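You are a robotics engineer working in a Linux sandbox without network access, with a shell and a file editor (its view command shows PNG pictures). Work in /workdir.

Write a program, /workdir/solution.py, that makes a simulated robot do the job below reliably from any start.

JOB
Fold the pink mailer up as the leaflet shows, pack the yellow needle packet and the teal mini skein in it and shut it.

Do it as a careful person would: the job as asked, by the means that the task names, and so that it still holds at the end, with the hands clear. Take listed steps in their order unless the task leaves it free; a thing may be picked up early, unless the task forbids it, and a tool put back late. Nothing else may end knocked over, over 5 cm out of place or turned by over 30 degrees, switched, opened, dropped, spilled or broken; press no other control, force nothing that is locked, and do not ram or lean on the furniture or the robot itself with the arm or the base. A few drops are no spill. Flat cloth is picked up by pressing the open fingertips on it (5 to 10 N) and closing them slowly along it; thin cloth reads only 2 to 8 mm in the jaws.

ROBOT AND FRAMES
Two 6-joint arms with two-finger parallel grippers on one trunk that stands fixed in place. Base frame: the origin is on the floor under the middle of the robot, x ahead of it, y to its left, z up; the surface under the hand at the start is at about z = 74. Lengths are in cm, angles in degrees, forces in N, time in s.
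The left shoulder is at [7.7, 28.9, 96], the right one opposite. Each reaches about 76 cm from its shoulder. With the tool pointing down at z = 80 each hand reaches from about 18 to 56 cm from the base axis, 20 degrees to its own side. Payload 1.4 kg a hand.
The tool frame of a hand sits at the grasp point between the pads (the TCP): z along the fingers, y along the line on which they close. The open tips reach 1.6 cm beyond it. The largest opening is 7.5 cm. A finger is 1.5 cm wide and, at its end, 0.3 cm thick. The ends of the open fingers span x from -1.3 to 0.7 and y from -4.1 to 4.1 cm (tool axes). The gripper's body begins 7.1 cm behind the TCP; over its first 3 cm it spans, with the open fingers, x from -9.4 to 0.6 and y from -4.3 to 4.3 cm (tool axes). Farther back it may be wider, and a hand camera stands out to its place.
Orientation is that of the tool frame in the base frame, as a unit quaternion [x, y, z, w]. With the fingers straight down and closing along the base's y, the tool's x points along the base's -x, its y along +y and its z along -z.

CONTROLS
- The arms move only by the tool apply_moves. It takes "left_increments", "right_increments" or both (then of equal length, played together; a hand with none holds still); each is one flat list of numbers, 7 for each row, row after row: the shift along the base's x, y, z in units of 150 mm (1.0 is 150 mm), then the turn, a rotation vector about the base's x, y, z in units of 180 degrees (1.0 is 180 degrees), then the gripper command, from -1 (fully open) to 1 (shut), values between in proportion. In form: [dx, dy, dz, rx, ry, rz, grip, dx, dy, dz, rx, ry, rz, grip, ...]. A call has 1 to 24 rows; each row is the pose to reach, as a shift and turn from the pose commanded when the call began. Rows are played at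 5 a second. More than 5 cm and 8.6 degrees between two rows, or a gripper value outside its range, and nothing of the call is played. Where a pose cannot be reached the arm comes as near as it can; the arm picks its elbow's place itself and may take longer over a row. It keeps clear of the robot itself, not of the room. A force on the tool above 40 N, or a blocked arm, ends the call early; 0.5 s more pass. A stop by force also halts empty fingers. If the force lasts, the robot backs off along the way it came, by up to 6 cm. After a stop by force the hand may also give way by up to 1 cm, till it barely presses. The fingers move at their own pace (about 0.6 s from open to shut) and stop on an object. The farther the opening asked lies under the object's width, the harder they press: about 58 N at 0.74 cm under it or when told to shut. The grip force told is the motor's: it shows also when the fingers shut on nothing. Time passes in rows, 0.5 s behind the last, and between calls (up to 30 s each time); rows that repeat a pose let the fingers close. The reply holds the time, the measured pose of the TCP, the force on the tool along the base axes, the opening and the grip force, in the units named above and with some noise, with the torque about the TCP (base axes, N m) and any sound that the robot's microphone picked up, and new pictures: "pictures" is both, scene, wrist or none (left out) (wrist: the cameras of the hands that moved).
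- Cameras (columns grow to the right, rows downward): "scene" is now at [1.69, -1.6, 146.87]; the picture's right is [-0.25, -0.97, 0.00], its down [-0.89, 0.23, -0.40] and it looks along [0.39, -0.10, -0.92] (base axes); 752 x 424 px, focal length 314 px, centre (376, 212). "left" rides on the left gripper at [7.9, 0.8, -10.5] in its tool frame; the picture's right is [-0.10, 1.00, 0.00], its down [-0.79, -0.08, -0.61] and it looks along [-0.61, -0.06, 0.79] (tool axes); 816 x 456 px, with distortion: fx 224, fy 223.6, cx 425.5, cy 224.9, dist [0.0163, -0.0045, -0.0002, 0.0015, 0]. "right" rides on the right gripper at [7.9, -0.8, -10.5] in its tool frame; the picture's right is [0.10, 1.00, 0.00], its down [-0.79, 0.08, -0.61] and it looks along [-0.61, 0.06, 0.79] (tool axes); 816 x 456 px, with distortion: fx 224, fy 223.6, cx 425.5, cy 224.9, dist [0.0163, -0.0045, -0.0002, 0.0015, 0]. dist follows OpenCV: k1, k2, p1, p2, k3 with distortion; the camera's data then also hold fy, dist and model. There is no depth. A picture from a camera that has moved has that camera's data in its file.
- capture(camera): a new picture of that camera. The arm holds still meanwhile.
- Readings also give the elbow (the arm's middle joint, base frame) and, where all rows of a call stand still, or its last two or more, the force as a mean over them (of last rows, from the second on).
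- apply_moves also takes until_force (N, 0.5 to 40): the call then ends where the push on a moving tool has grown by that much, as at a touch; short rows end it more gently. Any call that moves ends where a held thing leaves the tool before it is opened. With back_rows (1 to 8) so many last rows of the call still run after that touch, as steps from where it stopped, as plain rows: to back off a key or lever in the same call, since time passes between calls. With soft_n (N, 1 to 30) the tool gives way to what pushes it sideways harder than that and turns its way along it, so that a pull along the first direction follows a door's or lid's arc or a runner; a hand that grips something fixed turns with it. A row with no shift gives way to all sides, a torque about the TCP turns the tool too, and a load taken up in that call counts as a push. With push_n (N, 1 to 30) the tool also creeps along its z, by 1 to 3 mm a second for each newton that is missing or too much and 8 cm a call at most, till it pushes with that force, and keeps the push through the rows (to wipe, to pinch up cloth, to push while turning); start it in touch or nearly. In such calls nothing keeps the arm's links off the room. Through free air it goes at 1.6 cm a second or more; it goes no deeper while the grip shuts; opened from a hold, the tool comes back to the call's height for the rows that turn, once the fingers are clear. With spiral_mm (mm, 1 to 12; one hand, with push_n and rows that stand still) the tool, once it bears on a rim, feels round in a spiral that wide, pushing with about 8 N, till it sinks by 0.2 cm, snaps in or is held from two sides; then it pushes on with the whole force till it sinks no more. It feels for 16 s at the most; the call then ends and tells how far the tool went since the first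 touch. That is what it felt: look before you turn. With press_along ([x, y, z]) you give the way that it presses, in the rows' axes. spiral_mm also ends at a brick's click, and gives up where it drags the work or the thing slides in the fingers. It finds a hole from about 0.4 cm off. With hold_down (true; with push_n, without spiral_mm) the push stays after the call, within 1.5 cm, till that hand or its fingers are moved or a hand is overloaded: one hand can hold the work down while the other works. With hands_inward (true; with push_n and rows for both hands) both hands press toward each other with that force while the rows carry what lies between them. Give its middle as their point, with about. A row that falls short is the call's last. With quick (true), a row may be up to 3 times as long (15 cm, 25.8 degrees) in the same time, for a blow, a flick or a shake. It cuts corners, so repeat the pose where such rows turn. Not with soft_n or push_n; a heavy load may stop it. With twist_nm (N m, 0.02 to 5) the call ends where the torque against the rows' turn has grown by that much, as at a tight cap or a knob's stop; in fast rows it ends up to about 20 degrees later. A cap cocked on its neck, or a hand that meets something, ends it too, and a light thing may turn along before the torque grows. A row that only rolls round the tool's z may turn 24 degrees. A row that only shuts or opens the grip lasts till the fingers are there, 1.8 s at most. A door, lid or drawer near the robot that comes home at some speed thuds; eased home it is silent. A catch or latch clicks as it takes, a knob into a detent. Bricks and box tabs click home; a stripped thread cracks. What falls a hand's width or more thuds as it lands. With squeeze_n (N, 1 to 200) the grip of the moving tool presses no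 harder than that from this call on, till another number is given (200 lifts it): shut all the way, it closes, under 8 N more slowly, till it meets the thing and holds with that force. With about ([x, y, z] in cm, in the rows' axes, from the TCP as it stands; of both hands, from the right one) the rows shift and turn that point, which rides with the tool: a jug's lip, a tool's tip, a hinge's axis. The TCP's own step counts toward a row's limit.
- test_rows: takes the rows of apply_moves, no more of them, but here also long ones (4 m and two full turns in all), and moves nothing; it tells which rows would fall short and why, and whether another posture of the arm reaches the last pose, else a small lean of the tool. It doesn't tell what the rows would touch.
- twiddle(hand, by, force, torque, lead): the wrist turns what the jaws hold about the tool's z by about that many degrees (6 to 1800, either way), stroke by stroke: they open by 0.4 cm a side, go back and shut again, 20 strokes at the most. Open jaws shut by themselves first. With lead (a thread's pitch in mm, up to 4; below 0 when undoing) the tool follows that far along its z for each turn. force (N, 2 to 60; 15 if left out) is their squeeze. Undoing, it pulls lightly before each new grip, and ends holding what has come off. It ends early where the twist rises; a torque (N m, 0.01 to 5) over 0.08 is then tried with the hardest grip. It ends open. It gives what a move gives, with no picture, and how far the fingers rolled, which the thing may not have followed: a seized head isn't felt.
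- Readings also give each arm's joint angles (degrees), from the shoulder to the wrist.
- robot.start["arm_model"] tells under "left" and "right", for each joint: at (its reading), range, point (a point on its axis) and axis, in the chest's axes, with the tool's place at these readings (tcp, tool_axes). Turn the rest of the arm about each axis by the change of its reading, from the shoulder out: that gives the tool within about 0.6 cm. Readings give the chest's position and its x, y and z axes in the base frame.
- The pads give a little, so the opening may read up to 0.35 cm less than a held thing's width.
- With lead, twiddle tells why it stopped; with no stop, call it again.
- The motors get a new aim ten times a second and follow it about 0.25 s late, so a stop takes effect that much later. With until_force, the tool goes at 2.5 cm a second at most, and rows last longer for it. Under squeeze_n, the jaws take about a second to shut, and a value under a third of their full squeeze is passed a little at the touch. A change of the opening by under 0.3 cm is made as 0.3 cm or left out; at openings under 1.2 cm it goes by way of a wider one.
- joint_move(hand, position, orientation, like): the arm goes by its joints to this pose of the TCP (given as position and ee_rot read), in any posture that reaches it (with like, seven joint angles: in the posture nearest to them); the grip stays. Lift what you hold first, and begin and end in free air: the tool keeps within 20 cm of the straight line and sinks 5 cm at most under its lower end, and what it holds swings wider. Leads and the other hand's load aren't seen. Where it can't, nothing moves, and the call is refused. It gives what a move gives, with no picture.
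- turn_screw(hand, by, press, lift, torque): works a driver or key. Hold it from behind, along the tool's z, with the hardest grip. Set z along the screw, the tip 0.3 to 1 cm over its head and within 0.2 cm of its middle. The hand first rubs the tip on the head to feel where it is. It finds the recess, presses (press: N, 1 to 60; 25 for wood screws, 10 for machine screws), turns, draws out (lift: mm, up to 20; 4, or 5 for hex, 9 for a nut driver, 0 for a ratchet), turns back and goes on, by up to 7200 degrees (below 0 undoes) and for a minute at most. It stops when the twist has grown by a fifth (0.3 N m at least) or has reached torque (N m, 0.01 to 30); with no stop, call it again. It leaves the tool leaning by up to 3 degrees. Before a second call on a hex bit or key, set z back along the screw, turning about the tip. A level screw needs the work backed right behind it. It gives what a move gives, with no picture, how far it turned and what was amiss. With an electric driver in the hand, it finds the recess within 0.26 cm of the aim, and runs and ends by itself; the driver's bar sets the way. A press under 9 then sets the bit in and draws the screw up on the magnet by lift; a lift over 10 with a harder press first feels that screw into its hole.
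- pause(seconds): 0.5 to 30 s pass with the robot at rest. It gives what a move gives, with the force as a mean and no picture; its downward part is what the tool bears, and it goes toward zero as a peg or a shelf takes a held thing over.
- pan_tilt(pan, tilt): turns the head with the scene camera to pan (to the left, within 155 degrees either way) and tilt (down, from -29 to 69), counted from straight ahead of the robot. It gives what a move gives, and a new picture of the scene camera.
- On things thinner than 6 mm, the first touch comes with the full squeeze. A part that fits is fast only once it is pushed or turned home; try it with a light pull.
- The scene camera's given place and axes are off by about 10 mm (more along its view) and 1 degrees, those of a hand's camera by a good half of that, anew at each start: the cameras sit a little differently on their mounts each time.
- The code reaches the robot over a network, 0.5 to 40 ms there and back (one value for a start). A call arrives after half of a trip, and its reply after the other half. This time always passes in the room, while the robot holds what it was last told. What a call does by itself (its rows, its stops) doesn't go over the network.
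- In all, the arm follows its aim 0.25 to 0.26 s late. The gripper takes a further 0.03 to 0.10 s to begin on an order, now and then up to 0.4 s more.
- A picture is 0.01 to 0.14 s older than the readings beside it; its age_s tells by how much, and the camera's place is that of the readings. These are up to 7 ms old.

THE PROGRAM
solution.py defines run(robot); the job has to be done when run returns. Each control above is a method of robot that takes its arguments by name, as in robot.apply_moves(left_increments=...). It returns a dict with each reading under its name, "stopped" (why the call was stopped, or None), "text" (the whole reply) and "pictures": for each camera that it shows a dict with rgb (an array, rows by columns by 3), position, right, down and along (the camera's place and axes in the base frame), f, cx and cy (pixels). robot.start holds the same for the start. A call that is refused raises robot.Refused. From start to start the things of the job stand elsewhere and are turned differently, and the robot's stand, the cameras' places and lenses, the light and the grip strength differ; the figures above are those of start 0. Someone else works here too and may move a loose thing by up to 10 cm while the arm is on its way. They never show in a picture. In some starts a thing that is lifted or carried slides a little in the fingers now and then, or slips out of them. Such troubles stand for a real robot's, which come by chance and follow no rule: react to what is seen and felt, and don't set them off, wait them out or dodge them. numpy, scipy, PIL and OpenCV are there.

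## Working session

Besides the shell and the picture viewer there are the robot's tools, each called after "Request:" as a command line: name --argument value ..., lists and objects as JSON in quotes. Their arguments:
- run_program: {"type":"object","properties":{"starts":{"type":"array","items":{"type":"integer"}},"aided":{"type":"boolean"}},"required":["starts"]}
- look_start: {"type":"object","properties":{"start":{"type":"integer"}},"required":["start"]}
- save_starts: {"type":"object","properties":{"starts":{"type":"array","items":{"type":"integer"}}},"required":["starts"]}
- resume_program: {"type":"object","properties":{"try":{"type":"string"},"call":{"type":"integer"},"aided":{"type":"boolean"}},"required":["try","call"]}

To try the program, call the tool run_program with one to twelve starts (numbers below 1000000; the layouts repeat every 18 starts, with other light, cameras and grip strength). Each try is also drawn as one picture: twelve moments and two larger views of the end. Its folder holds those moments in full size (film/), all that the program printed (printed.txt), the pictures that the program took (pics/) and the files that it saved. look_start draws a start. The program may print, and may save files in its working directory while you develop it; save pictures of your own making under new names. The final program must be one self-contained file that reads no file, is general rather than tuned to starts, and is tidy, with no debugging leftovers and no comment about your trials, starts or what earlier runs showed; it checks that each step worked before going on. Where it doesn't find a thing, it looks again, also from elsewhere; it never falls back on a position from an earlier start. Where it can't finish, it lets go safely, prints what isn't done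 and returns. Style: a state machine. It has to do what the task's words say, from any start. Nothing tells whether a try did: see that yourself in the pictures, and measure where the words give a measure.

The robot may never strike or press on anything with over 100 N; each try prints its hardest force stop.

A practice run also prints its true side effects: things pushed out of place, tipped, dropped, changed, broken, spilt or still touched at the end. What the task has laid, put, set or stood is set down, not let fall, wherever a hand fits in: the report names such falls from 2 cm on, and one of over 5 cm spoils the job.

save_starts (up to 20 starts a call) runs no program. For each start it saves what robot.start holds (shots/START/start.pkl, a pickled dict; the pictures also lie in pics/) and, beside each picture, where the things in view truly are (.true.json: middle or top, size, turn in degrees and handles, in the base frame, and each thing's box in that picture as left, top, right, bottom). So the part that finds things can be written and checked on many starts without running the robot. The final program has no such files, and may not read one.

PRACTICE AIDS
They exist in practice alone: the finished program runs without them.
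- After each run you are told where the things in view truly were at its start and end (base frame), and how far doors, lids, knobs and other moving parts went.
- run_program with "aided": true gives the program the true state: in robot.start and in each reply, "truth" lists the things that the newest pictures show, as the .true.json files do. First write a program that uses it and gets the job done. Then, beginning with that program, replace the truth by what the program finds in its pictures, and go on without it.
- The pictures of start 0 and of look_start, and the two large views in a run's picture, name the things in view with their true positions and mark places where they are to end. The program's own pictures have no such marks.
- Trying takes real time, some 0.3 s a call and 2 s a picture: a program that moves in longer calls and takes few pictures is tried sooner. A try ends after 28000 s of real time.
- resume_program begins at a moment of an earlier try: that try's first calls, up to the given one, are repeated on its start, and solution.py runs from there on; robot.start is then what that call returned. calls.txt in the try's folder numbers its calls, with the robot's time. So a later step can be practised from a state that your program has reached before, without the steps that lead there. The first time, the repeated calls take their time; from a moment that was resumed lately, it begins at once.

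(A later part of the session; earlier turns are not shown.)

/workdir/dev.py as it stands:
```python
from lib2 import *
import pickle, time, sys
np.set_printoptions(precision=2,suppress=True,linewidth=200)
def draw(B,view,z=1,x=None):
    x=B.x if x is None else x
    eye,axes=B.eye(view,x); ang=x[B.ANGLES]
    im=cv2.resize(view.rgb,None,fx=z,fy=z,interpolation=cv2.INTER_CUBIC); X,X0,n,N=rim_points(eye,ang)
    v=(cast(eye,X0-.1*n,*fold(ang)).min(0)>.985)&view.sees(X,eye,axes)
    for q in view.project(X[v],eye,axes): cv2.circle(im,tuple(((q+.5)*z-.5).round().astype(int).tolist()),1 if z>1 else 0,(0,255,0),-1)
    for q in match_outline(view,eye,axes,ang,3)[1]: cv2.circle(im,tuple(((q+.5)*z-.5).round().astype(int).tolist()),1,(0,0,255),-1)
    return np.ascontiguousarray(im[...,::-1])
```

View /workdir/v/a.png

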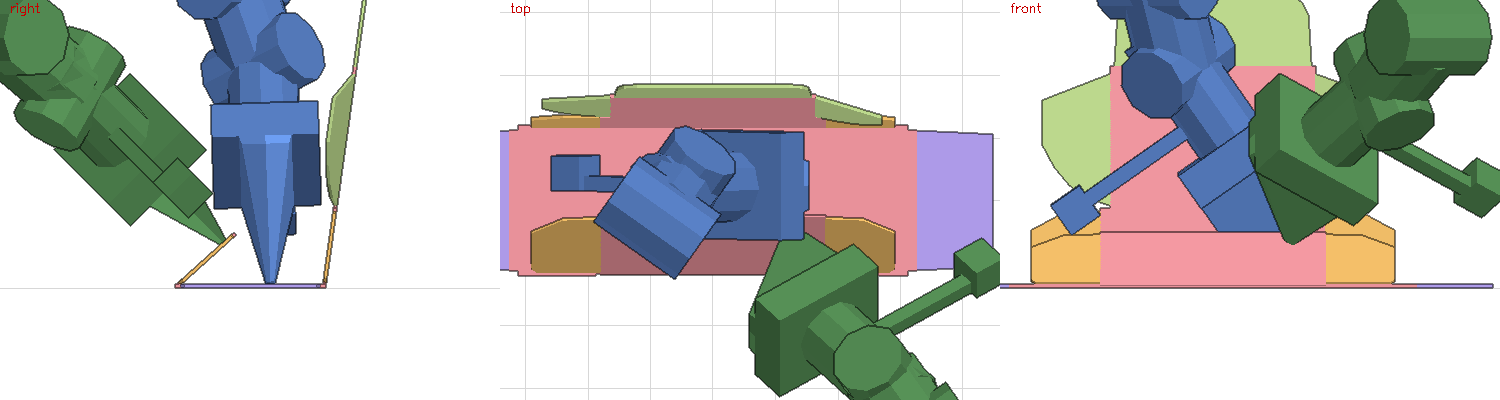

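```bash
cd /workdir; ls; cat x.sh; cat lib3.py; cat p1.py
```

```text
V.pkl
__pycache__
crop.py
dev.py
dev2.py
dry.py
e10.py
e11.py
e12.py
e13.py
e14.py
e15.py
e16.py
e17.py
e18.py
e19.py
e20.py
e5.py
e6.py
e7.py
e8.py
e9.py
film.pkl
fit1.pkl
geo.py
hand.py
lib1.py
lib2.py
lib3.py
mk.py
mont.py
old
p1.py
pics
runs
shots
show.py
solution.py
start0
t1.py
t2.py
t3.py
t4.py
t5.py
t6.py
t7.py
t8.py
t9.py
tab.py
top.py
v
x.sh
python3 mk.py lib1.py lib2.py lib3.py dev.py dev2.py "$@" && python3 -m py_compile solution.py
from lib2 import *

# ---------------------------------------------------------------- moving

TIP = np.array([0.1, 0., 1.6])
FRICTION = np.array([.06, .3, .3, .65, .55, .8])
STIFFNESS = np.array([240., 380., 380., 15., 15., 13.])


def attitude(yaw=0., inward=0., ahead=0.):
    """The right hand's orientation in the mailer frame: turned about itself (0: camera to the front,
    90: camera outward), then with the tips leaning inward, then with the tips leaning toward the lid."""
    return turn(0, ahead) @ turn(1, inward) @ turn(2, 90 + yaw) @ DOWN


def fingertip(finger, width):
    """The end of the right hand's inner (1) or outer (-1) finger, in the tool frame."""
    return TIP + [0, finger * (width / 2 + .15), 0]


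class Pose:
    """A true pose of the TCP in the base frame, the opening, and the force that the tips shall exert."""

    def __init__(self, p, R, width=None, force=None):
        self.p, self.R, self.width = np.array(p, float), R, width
        self.force = np.zeros(3) if force is None else np.array(force, float)

    def toward(self, other, part):
        return Pose(self.p + part * (other.p - self.p), spin(part * between(self.R, other.R)) @ self.R,
                    self.width + part * (other.width - self.width), self.force + part * (other.force - self.force))

    def moved(self, shift=(0, 0, 0), width=None, force=None):
        return Pose(self.p + shift, self.R, width, force)


class Arm:
    """What one arm was last told, and how its joints' friction is being made up for."""

    def __init__(self, side, reading):
        self.sent = read_pose(reading, side)
        self.joints = inverse(side, *self.sent)
        self.lead, self.trim = np.zeros(6), np.zeros(6)
        self.aim = Pose(*self.sent, reading[side + '_grip_width'])


class Rig:
    """The robot, driven in true poses: readings and commands pass through the belief's calibration."""

    def __init__(self, robot):
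        self.robot, self.reading, self.belief = robot, robot.start, Belief()
        self.arms = {side: Arm(side, robot.start) for side in SIGN}

    def call(self, control, **arguments):
        reply = getattr(self.robot, control)(**arguments)
        if 'left_position' in reply:
            self.reading = reply
        return reply

    def view(self, camera):
        reply = self.call('capture', camera=camera)
        return View(camera, reply['pictures'][camera], self.reading)

    def joints_read(self, side):
        q = inverse(side, *read_pose(self.reading, side))
        return np.delete(self.reading[side + '_joint angles'], 2) if q is None else q

    def joints_for(self, side, pose):
        q = inverse(side, pose.p - self.belief.x[Belief.SHIFT[side]], pose.R)
        return None if q is None else q - self.belief.x[Belief.OFFSETS[side]]

    def pose_at(self, side, q):
        p, R = forward(side, q + self.belief.x[Belief.OFFSETS[side]])
        return Pose(p + self.belief.x[Belief.SHIFT[side]], R)

    def pose(self, side):
        return self.pose_at(side, self.joints_read(side))

    def on(self, side, point, R, width=None, force=(0, 0, 0), tip=TIP):
        """The pose that puts a hand's tip on a point of the mailer frame; for the left hand all is mirrored."""
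        origin, frame = self.belief.frame()
        frame = frame * [-SIGN[side], 1, 1]
        return Pose(origin + frame @ (point - R @ tip), frame @ R * [1, -SIGN[side], 1], width, frame @ force)

    def command(self, side, pose):
        """The pose to send so that the arm gets to this true pose in spite of friction, and exerts its force."""
        arm, q = self.arms[side], self.joints_for(side, pose)
        if q is None:
            raise Trouble(f'the {side} arm cannot reach {np.round(pose.p)}')
        arm.lead = np.clip(arm.lead + 8 * (q - arm.joints), -FRICTION, FRICTION)
        arm.joints, arm.aim = q, pose
        p, R, points, axes = chain(side, q)
        torque = np.cross(axes, p + R @ TIP - points) @ pose.force / 100
        q = q + arm.lead + arm.trim + np.degrees(torque / STIFFNESS)
        return forward(side, np.clip(q, JOINT_LOW + .5, JOINT_HIGH - .5))

    def move(self, step=3., squeeze=None, **paths):
        """Plays the hands' lists of poses together, at so many cm a row."""
        paths = {side: path if isinstance(path, list) else [path] for side, path in paths.items()}
        rows = []
        for k in range(max(map(len, paths.values()))):
            legs, count = {}, 1
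            for side, path in paths.items():
                start, goal = self.arms[side].aim, path[min(k, len(path) - 1)]
                goal = Pose(goal.p, goal.R, start.width if goal.width is None else goal.width, goal.force)
                legs[side] = start, goal
                count = max(count, np.linalg.norm(goal.p - start.p) / step, np.linalg.norm(goal.force - start.force) / 3,
                            np.linalg.norm(between(start.R, goal.R)) / min(7., 6. * step),
                            abs(goal.width - start.width) / (2 * step))
            count = int(np.ceil(count - 1e-6))
            for j in range(1, count + 1):
                poses = {side: start.toward(goal, j / count) for side, (start, goal) in legs.items()}
                rows.append({side: Pose(*self.command(side, pose), pose.width) for side, pose in poses.items()})
        return self.play(rows, squeeze)

    def play(self, rows, squeeze):
        last = {side: Pose(*self.arms[side].sent, row.width) for side, row in rows[0].items()}
        short = []
        for row in rows:
            count = int(max(max(np.linalg.norm(row[s].p - last[s].p) / 4.8,
                                np.linalg.norm(between(last[s].R, row[s].R)) / 8.4) for s in row)) + 1
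            short += [{s: last[s].toward(row[s], j / count) for s in row} for j in range(1, count + 1)]
            last = row
        for first in range(0, len(short), 24):
            batch, arguments = short[first:first + 24], {'squeeze_n': squeeze} if squeeze else {}
            for side in last:
                p, R = self.arms[side].sent
                arguments[side + '_increments'] = [
                    float(value) for row in batch for value in
                    (*(row[side].p - p) / 15, *between(R, row[side].R) / 180, np.clip(1 - row[side].width / 3.75, -1, 1))]
                self.arms[side].sent = batch[-1][side].p, batch[-1][side].R
            if self.call('apply_moves', **arguments)['stopped']:
                for side in SIGN:
                    self.forget_command(side)
                return False
        return True

    def forget_command(self, side):
        """Takes up the arm where it stands, after a move that ended early."""
        arm, width = self.arms[side], self.arms[side].aim.width
        arm.sent, arm.joints, arm.aim = read_pose(self.reading, side), self.joints_read(side), self.pose(side)
        arm.lead, arm.aim.width = np.zeros(6), width

    def miss(self, side):
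        now, aim = self.pose(side), self.arms[side].aim
        return now.p + now.R @ TIP - aim.p - aim.R @ TIP

    def settle(self, *sides, within=0.1):
        """Nudges free hands until their tips are where they were sent."""
        for _ in range(4):
            off = [side for side in sides if np.linalg.norm(self.miss(side)) > within]
            if not off:
                return
            for side in off:
                arm = self.arms[side]
                error = arm.joints - self.joints_read(side)
                lead = np.clip(arm.lead + np.where(abs(error) > .15 * FRICTION + .05, 8 * error, 0), -FRICTION, FRICTION)
                arm.trim = np.clip(arm.trim + np.where(abs(lead - arm.lead) < .1 * FRICTION, .7 * error, 0), -1.5, 1.5)
                arm.lead = lead
            self.move(**{side: self.arms[side].aim for side in off})


class Trouble(Exception):
    """A step of the job cannot be done as planned."""

A=np.array
def pinch_lift(g,h,crease,away,length,R0,finger,angles,squeeze=14,press=24,behind=.9):
    crease,away=A([*crease,0.]),A([*away,0.]); anchor=crease-behind*away+[0,0,.2]; axis=np.cross(away,[0,0,1])
    def P(th,w=None,f=0,z=0):
        d=A([behind+length*np.cos(np.radians(th)),length*np.sin(np.radians(th))-CARD]); span=np.linalg.norm(d)-.15 if w is None else w
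        return g.on(h,anchor+[0,0,z],spin(axis*np.degrees(np.arctan2(d[1],d[0])))@R0,w or 3,(0,0,-f),fingertip(finger,span))
    g.move(**{h:P(0,7.5,z=3)}); g.lg('over')
    g.move(step=.5,**{h:[P(0,7.5),P(0,7.5,8)]})
    g.move(squeeze=squeeze,**{h:P(0,f=press)}); g.lg('pinched')
    for th in angles:
        g.move(step=.4,**{h:P(th,f=press)}); g.lg(f'th{th} w{g.reading[h+"_grip_width"]:.2f}')
    p=g.arms[h].aim; g.move(squeeze=200,**{h:p.moved(width=7.5)}); g.move(**{h:p.moved((0,0,4),7.5)}); g.lg('open')
def hold(g,h,u,v,R,w=7.5,f=22):
    g.move(**{h:g.on(h,(u,v,3),R,w)}); g.move(step=.7,**{h:[g.on(h,(u,v,.15),R,w),g.on(h,(u,v,.1),R,w,(0,0,-f))]})
LOW=fingertip(-1,7.5)
def back_arc(g,h,a,u,r=13,f=2.3,off=0):
    c,s=np.cos(np.radians(a)),np.sin(np.radians(a)); return g.on(h,(u,5.9+r*c+off*s,r*s-off*c),attitude(0,66,a/2),7.5,(0,-f*s,f*c),LOW)
def ear_pose(h,g,end,phi,hand=None,w=0,out=0,f=0,gam=30,u=12.2,r=3.5,yaw=-90):
    R=attitude(yaw,gam,end*((phi if hand is None else hand)-90)); c,s=np.cos(np.radians(phi)),np.sin(np.radians(phi))
    return g.on(h,A([u,end*(5.9+r*c),.15+r*s])-out*R[:,2],R,w,(0,0,-f))
def front_arc(g,h,a,R,u=4,r=4.9,off=.35,f=5):
    c,s=np.cos(np.radians(a)),np.sin(np.radians(a)); return g.on(h,(u,-5.9-r*c-off*s,.15+r*s-off*c),attitude(90,np.interp(a,(50,120),(12,30)),np.interp(a,(10,50),(35,40))),0,(0,f*max(s,.8*(a<90)),f*c))
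def overfold_back(g):
    h='right'; R=attitude(75,15,22)
    g.move(left=[g.on('left',(0,-1,.3),R,0),g.on('left',(2,-2,8),R,0),g.on('left',(24,0,14),attitude(20,20),7.5)],right=g.on(h,(24,12,12),attitude(0,45,10),5))
    g.move(right=ear_pose(h,g,1,45,68,5,8)); g.look('right','left')
    g.move(step=1,right=ear_pose(h,g,1,45,68,5))
    g.move(right=ear_pose(h,g,1,55,68,0)); g.move(right=ear_pose(h,g,1,72)); g.belief.x[36]=43.5; g.move(step=1,right=ear_pose(h,g,1,85)); g.lg('dragged',ang=dict(back=85,RW=14))
    g.move(step=1,right=[ear_pose(h,g,1,a,f=2) for a in (100,120,135,143)]); g.lg('over',ang=dict(back=142))
    g.call('pause',seconds=15)
    g.move(step=1,right=[ear_pose(h,g,1,a) for a in (120,100,82)]); g.lg('back',ang=dict(back=82))
    g.move(right=[ear_pose(h,g,1,82,w=4),ear_pose(h,g,1,82,w=4,out=8)])
def front_wall(g):
    h='right'
    g.move(right=[g.on(h,(20,0,14),attitude(0,20),7.5),g.on(h,(8,-8,10),attitude(60,20),7.5)],left=g.on('left',(18,-4,12),attitude(50,25),7.5)); g.call('pause',seconds=.5); g.view('scene'); g.look('right','left'); g.lg('look',ang=dict(back=82,RW=14))
    g.save()
    pinch_lift(g,h,(6,-5.9),(0,-1),6.26,attitude(90,25),-1,(5,10,15,20,25,30),squeeze=19,press=26,behind=.75)
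    g.look('right'); g.save()
    R=attitude(90,12,35); U=6.5; RH=attitude(90,26,3)
    g.move(right=g.on(h,(U,-13.5,4),R,0),left=g.on('left',(6,1.4,12),RH,0)); g.lg('ready',ang=dict(front=10))
    hold(g,'left',1.5,1.4,RH,0,16)
    g.move(step=.7,right=g.on(h,(U,-13,.7),R,0)); g.lg('before')
    g.move(step=.5,right=g.on(h,(U,-11.9,.7),R,0,(0,5,0))); g.lg('under')
    for a in (20,40,70,100,125,138):
        g.move(step=.8,right=[front_arc(g,h,x,R,U,r=np.interp(x,(0,60),(6,4.9)),f=5 if a<130 else 8) for x in (a-10,a)]); g.lg(f'a{a}',ang=dict(front=a))
    g.call('pause',seconds=15);  g.lg('15s')
    g.move(step=1,right=[front_arc(g,h,x,R,U,f=0) for x in (120,100,80,60)]); g.lg('back',ang=dict(front=80))
    g.save()
```

```bash
cd /workdir; cat lib1.py; cat dev2.py
```

```text
import cv2
import numpy as np
from scipy.spatial.transform import Rotation as Rot

# ---------------------------------------------------------------- geometry

TABLE = 74.0
SIGN = {'left': 1, 'right': -1}
OTHER = {'left': 'right', 'right': 'left'}
DOWN = np.diag([-1., 1., -1.])
JOINT_LOW = np.array([-148., -88., 2., -88., 2., -118.])
JOINT_HIGH = np.array([173., 118., 175., 88., 178., 118.])


def turn(axis, degrees):
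    """Rotation matrix about x (0), y (1) or z (2)."""
    c, s = np.cos(np.radians(degrees)), np.sin(np.radians(degrees))
    return np.array([[[1, 0, 0], [0, c, -s], [0, s, c]],
                     [[c, 0, s], [0, 1, 0], [-s, 0, c]],
                     [[c, -s, 0], [s, c, 0], [0, 0, 1]]][axis], float)


def spin(vector):
    """Rotation matrix of a rotation vector in degrees."""
    return cv2.Rodrigues(np.radians(np.asarray(vector, float)))[0]


def between(first, second):
    """Rotation vector, in degrees, that takes one orientation to another."""
    return np.degrees(Rot.from_matrix(second @ first.T).as_rotvec())


def unit(vector):
    vector = np.asarray(vector, float)
    return vector / (np.linalg.norm(vector, axis=-1, keepdims=True) + 1e-12)


def wrap(degrees):
    return (degrees + 180.) % 360. - 180.


def chain(side, q):
    """TCP position and orientation, and each joint's point and axis."""
    s = SIGN[side]
    links = [(2, 0, 0), (0, 0, 26.4), (24.5, 0, 6), (0, 0, -7.4), (0, 0, 0), (-4.4, 0, -16.63)]
    joints = [(2, -s, 0), (1, 1, 0), (1, 1, 90), (1, 1, 90), (0, s, 90), (2, s, 0)]
    p, R, points, axes = np.array([6., 30. * s, 96.]), np.eye(3), [], []
    for angle, link, (axis, sense, zero) in zip(q, links, joints):
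        points.append(p)
        axes.append(sense * R[:, axis])
        R = R @ turn(axis, sense * (angle - zero))
        p = p + R @ link
    return p, R @ DOWN, np.array(points), np.array(axes)


def forward(side, q):
    return chain(side, q)[:2]


def inverse(side, p, R):
    """Joint angles for a TCP pose, elbow up; None if it is too far away."""
    s = SIGN[side]
    wrist = p - 4.4 * R[:, 0] - 16.63 * R[:, 2] - [6, 30 * s, 96]
    azimuth = np.degrees(np.arctan2(wrist[1], wrist[0]))
    local = turn(2, -azimuth) @ R
    z = local[:, 2]
    sway = np.degrees(np.arcsin(np.clip(z[1], -1, 1)))
    pitch = np.arctan2(z[0], z[2]) % (2 * np.pi)
    out = np.hypot(wrist[0], wrist[1]) - 2 - 7.4 * np.sin(pitch)
    up = wrist[2] - 7.4 * np.cos(pitch)
    upper, fore = 26.4, np.hypot(24.5, 6)
    cosine = (out ** 2 + up ** 2 - upper ** 2 - fore ** 2) / (2 * upper * fore)
    if abs(cosine) > 1:
        return None
    bend = np.arccos(cosine)
    shoulder = np.degrees(np.arctan2(out, up) - np.arctan2(fore * np.sin(bend), upper + fore * cosine))
    elbow = np.degrees(bend + np.arctan2(6, 24.5))
    rest = (turn(1, np.degrees(pitch) - 180) @ turn(0, sway)).T @ local @ DOWN
    roll = np.degrees(np.arctan2(rest[1, 0], rest[0, 0]))
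    return np.array([-s * azimuth, shoulder, elbow, np.degrees(pitch) - shoulder - elbow, 90 + s * sway, s * roll])


def joint_margin(q):
    return -99. if q is None else float(np.min(np.r_[q - JOINT_LOW, JOINT_HIGH - q]))


# ---------------------------------------------------------------- the mailer
# Mailer frame: u to the right, v toward the lid, z up from the table, origin under the middle of the base.

CARD = 0.29


def mirrored(outline):
    return [(-u, v) for u, v in outline[::-1]]


def cut_blank():
    """Panels as name: (parent, point on the crease, direction away from the crease, outline)."""
    panels = {}
    for name, parent, crease, away, half in (
            ('base', None, 0, 1, [(9.33, -5.9), (9.33, 5.9)]),
            ('front', 'base', -5.9, -1, [(.45, -11.15), (.95, -11.6), (1.1, -12.16), (9, -12.16), (9, -5.9)]),
            ('back', 'base', 5.9, 1, [(9, 5.9), (9, 12.21)]),
            ('lid', 'back', 12.21, 1, [(8.2, 12.21), (8.2, 23.64)]),
            ('flap', 'lid', 23.64, 1, [(7.9, 23.64), (7.65, 27.8), (7.1, 28.85), (6.1, 29.3)])):
        panels[name] = (parent, (0, crease), (0, away), half + mirrored(half))
    ear = [(9, 6.2), (14.15, 6.2), (14.55, 6.6), (14.55, 10.4), (12, 11.8), (9, 11.95)]
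    wing = [(8.2, 12.4), (10, 13), (11.5, 14.05), (12.7, 15.5), (13.68, 17.35), (13.68, 20.9), (8.2, 23.05)]
    for side, s in (('right', 1), ('left', -1)):
        for name, parent, crease, outline in (
                ('front ear', 'front', 9, [(u, -v) for u, v in ear[::-1]]),
                ('back ear', 'back', 9, ear),
                ('outer', 'base', 9.33, [(9.33, -6), (15.63, -6), (15.63, 6), (9.33, 6)]),
                ('top', side + ' outer', 15.63, [(15.63, -5.6), (16.33, -5.6), (16.33, 5.6), (15.63, 5.6)]),
                ('inner', side + ' top', 16.33, [(16.33, -5.6), (22.4, -5.3), (22.4, 5.3), (16.33, 5.6)]),
                ('wing', 'lid', 8.2, wing)):
            panels[side + ' ' + name] = (parent, (s * crease, 0), (s, 0), outline if s > 0 else mirrored(outline))
    return panels


PANELS = cut_blank()
PANEL = {name: i for i, name in enumerate(PANELS)}


def fold(angles):
    """Each panel's rotation and shift from the flat blank's coordinates to the mailer frame."""
    turns, shifts = [np.eye(3)], [np.array([0, 0, CARD / 2])]
    for angle, (parent, crease, (x, y), _) in zip(np.radians(angles[1:]), list(PANELS.values())[1:]):
        c, s = np.cos(angle), np.sin(angle)
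        R = np.array([[c * x * x + y * y, 0, -s * x], [0, c * y * y + x * x, -s * y], [s * x, s * y, c]])
        point, k = np.array([*crease, 0.]), PANEL[parent]
        turns.append(turns[k] @ R)
        shifts.append(shifts[k] + turns[k] @ (point - R @ point))
    return np.array(turns), np.array(shifts)


def sample_outlines(spacing=0.6):
    rows = []
    for i, (_, _, _, outline) in enumerate(PANELS.values()):
        corners = np.array(outline, float)
        for a, b in zip(corners, np.roll(corners, -1, 0)):
            count, along = max(1, int(np.linalg.norm(b - a) / spacing)), unit(b - a)
            rows += [(i, *(a + (b - a) * (j + .5) / count), 0, along[1], -along[0], 0) for j in range(count)]
    rows = np.array(rows)
    return rows[:, 0].astype(int), rows[:, 1:4], rows[:, 4:7]


def raster_panels():
    masks = np.zeros((len(PANELS), 500, 500), np.uint8)
    for mask, (_, _, _, outline) in zip(masks, PANELS.values()):
        cv2.fillPoly(mask, [np.round((np.array(outline) + [25, 15]) * 160).astype(np.int32)], 1, shift=4)
    return masks > 0


RIM_PANEL, RIM_POINT, RIM_NORMAL = sample_outlines()
PANEL_MASKS = raster_panels()


def cast(eye, points, turns, shifts):
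    """Where the ray from the eye through each point meets each panel (1: at the point, inf: nowhere)."""
    start = np.einsum('pij,pi->pj', turns, eye - shifts)
    ray = (points - eye) @ turns
    t = -start[:, None, 2] / np.where(abs(ray[..., 2]) < 1e-9, 1e-9, ray[..., 2])
    cell = np.clip(np.round((start[:, None, :2] + t[..., None] * ray[..., :2] + [25, 15]) * 10), 0, 499).astype(int)
    inside = PANEL_MASKS[np.arange(len(turns))[:, None], cell[..., 1], cell[..., 0]]
    return np.where(inside & (t > 0), t, np.inf)


def rim_points(eye, angles, which=slice(None)):
    """Outline points on the faces toward the eye and in mid-card, their outward normals, the faces' normals."""
    turns, shifts = fold(angles)
    R = turns[RIM_PANEL[which]]
    middle = np.einsum('nij,nj->ni', R, RIM_POINT[which]) + shifts[RIM_PANEL[which]]
    face = R[:, :, 2] * np.sign(np.sum((eye - middle) * R[:, :, 2], 1))[:, None]
    return middle + face * CARD / 2, middle, np.einsum('nij,nj->ni', R, RIM_NORMAL[which]), face

from dev import *
from lib3 import *
def short(n): return n.replace(' wall','').replace('lid wing','wing').replace('tuck ','')
class DevRig(Rig):
    def __init__(s,robot):
        super().__init__(robot); s.n=0; s.truth={}; s.note(robot.start); s.logq=[]; s.film=[]
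    def note(s,r):
        for t in r.get('truth') or []: s.truth[t['name'].replace('pink mailer ','')]=t
    def call(s,control,**a):
        r=super().call(control,**a); s.n+=1; s.note(r)
        if r.get('stopped'): print('   STOP',s.n,r['stopped'][:150])
        for l in r['text'].split('\n'):
            if any(w in l for w in ('sound','click','thud','heard','short','crack')): print('   SAYS',s.n,l[:200])
        if control=='apply_moves':
            for h in SIGN:
                if h+'_increments' in a: s.logq.append((s.n,h,inverse(h,*s.arms[h].sent),s.joints_read(h),s.arms[h].joints,s.arms[h].lead.copy(),np.array(r[h+'_force']),np.array(r[h+'_wrist_torque']),s.arms[h].aim.force))
        return r
    def angles(s):
        ab=lambda n:''.join(w[0] for w in short(n).split()).upper() if ' ' in short(n) else short(n)
        return ' '.join(f"{ab(n)}={t['now']:.0f}" for n,t in sorted(s.truth.items()) if 'now' in t and abs(t['now'])>0.6)
    def at(s,h,u,v,z,R,w=None,tip=TIP,f=(0,0,0)):
        o,F=s.belief.frame(); return Pose(o+F@[u,v,z]-F@R@tip,F@R,w,F@np.array(f,float))
    def tip(s,h,tip=TIP):
        o,F=s.belief.frame(); P=s.pose(h); return F.T@(P.p+P.R@tip-o)
    def snap(s,tag):
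        m=s.truth['pink mailer']; a=np.zeros(len(PANELS))
        for n,t in s.truth.items():
            if 'now' in t: a[PANEL[short(n)]]=t['now']
        s.film.append((f'{s.n} {tag}',np.array(m['centre'])-[0,0,.1],turn(2,m['yaw']),a,{h:(s.pose(h).p,s.pose(h).R,s.reading[h+'_grip_width']) for h in SIGN}))
        pickle.dump(s.film,open('film.pkl','wb'))
    def lg(s,tag,tl=TIP,tr=TIP,ang=None):
        F=s.belief.frame()[1]; m=s.truth.get('pink mailer',{}); s.snap(tag)
        print(s.n,tag,'L',s.tip('left',tl).round(1),(F.T@s.reading['left_force']).round().astype(int),'R',s.tip('right',tr).round(1),(F.T@s.reading['right_force']).round().astype(int),m.get('centre'),m.get('yaw'),m.get('tilt',''),s.angles())
    def look(s,*cams,loose=(.3,1),reaches=(20,12,8,5,3,3)):
        if type(s.robot).__name__=='Fake': return
        V=[s.view(c) for c in cams]; B=s.belief; m=s.truth['pink mailer']; o=B.x[B.POSE]
        if np.hypot(*(o[:2]-m['centre'][:2]))>.6 or abs(wrap(o[5]-m['yaw']))>2: B.place(*m['centre'][:2],m['yaw'],.5,1)
        B.loosen(*loose)
        for n,t in s.truth.items():
            if 'now' in t: B.expect(short(n),t['now'],1)
        n=B.update(V,reaches); print('   look',n,B.x[B.POSE][[0,1,5]],m['centre'][:2],m['yaw']); return V
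    def jm(s,h,P):
        q=s.joints_for(h,P); p,R=forward(h,q); a=s.arms[h]; w=a.aim.width
        a.sent=(p,R); s.call('joint_move',hand=h,position=p.tolist(),orientation=Rot.from_matrix(R).as_quat().tolist()); a.joints=q; a.lead=np.zeros(6); a.trim=np.zeros(6); a.aim=Pose(P.p,P.R,w)
    def save(s):
        r=s.robot; s.robot=None; rd=s.reading; s.reading=None
        pickle.dump(dict(x=s.belief.x,cov=s.belief.cov,n=s.n,truth=s.truth,logq=s.logq,arms={h:(a.sent,a.joints,a.lead,a.trim,(a.aim.p,a.aim.R,a.aim.width,a.aim.force)) for h,a in s.arms.items()}),open(f'ck{s.n}.pkl','wb')); s.robot=r; s.reading=rd; print('saved',s.n)
    def load(s,path):
        d=pickle.load(open(path,'rb')); s.belief.x,s.belief.cov,s.n=d['x'],d['cov'],d['n']; s.truth={**d['truth'],**s.truth}
        for h,t in d['arms'].items():
            a=s.arms[h]; a.sent,a.joints,a.lead,a.trim=t[:4]; a.aim=Pose(*t[4])
def lean(yaw=0,tu=0,tv=0):
    "in the mailer frame: yaw about own axis (0: camera toward the front), then tips lean toward +u, +v"
    return turn(0,tv)@turn(1,-tu)@turn(2,90+yaw)@DOWN
def devcal(g):
    m=g.truth['pink mailer']; B=g.belief; B.place(*m['centre'][:2],m['yaw'],.5,1)
    for h,s in SIGN.items():
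        p=[30.,35.*s,100.]; g.call('joint_move',hand=h,position=p,orientation=[0,1,0,0]); a=g.arms[h]; a.sent=(np.array(p),DOWN); a.joints=inverse(h,*a.sent); a.aim=Pose(p,DOWN,7.5)
    V={h:[] for h in SIGN}
    for h,s in SIGN.items():
        for u,v,z,yaw,tu,tv in ((-10,-3,12,-20,0,0),(-9,1,7,-80,15,0),(-6,3,6,-40,35,10),(-6,0,8,10,30,0),(-9,0,6,0,-10,20)):
            g.move(**{h:g.at(h,s*u,v,z,lean(s*yaw,s*tu,tv),7.5)}); V[h].append(g.view(h))
        g.move(**{h:g.at(h,-20*s,-5,16,lean(-20*s,10*s,10))})
    for h in SIGN: B.learn_finger_ends(V[h])
    import copy; B0=copy.deepcopy(B); order=[V[h][k] for k in range(5) for h in SIGN]
    print([B.update([v],(30,20,12,8,5,3,3)) for v in order]); B.x,B.cov,n=B0.fit(order,(8,5,3,3),B.x); print(n,B.x[:12],B.x[B.POSE])
```

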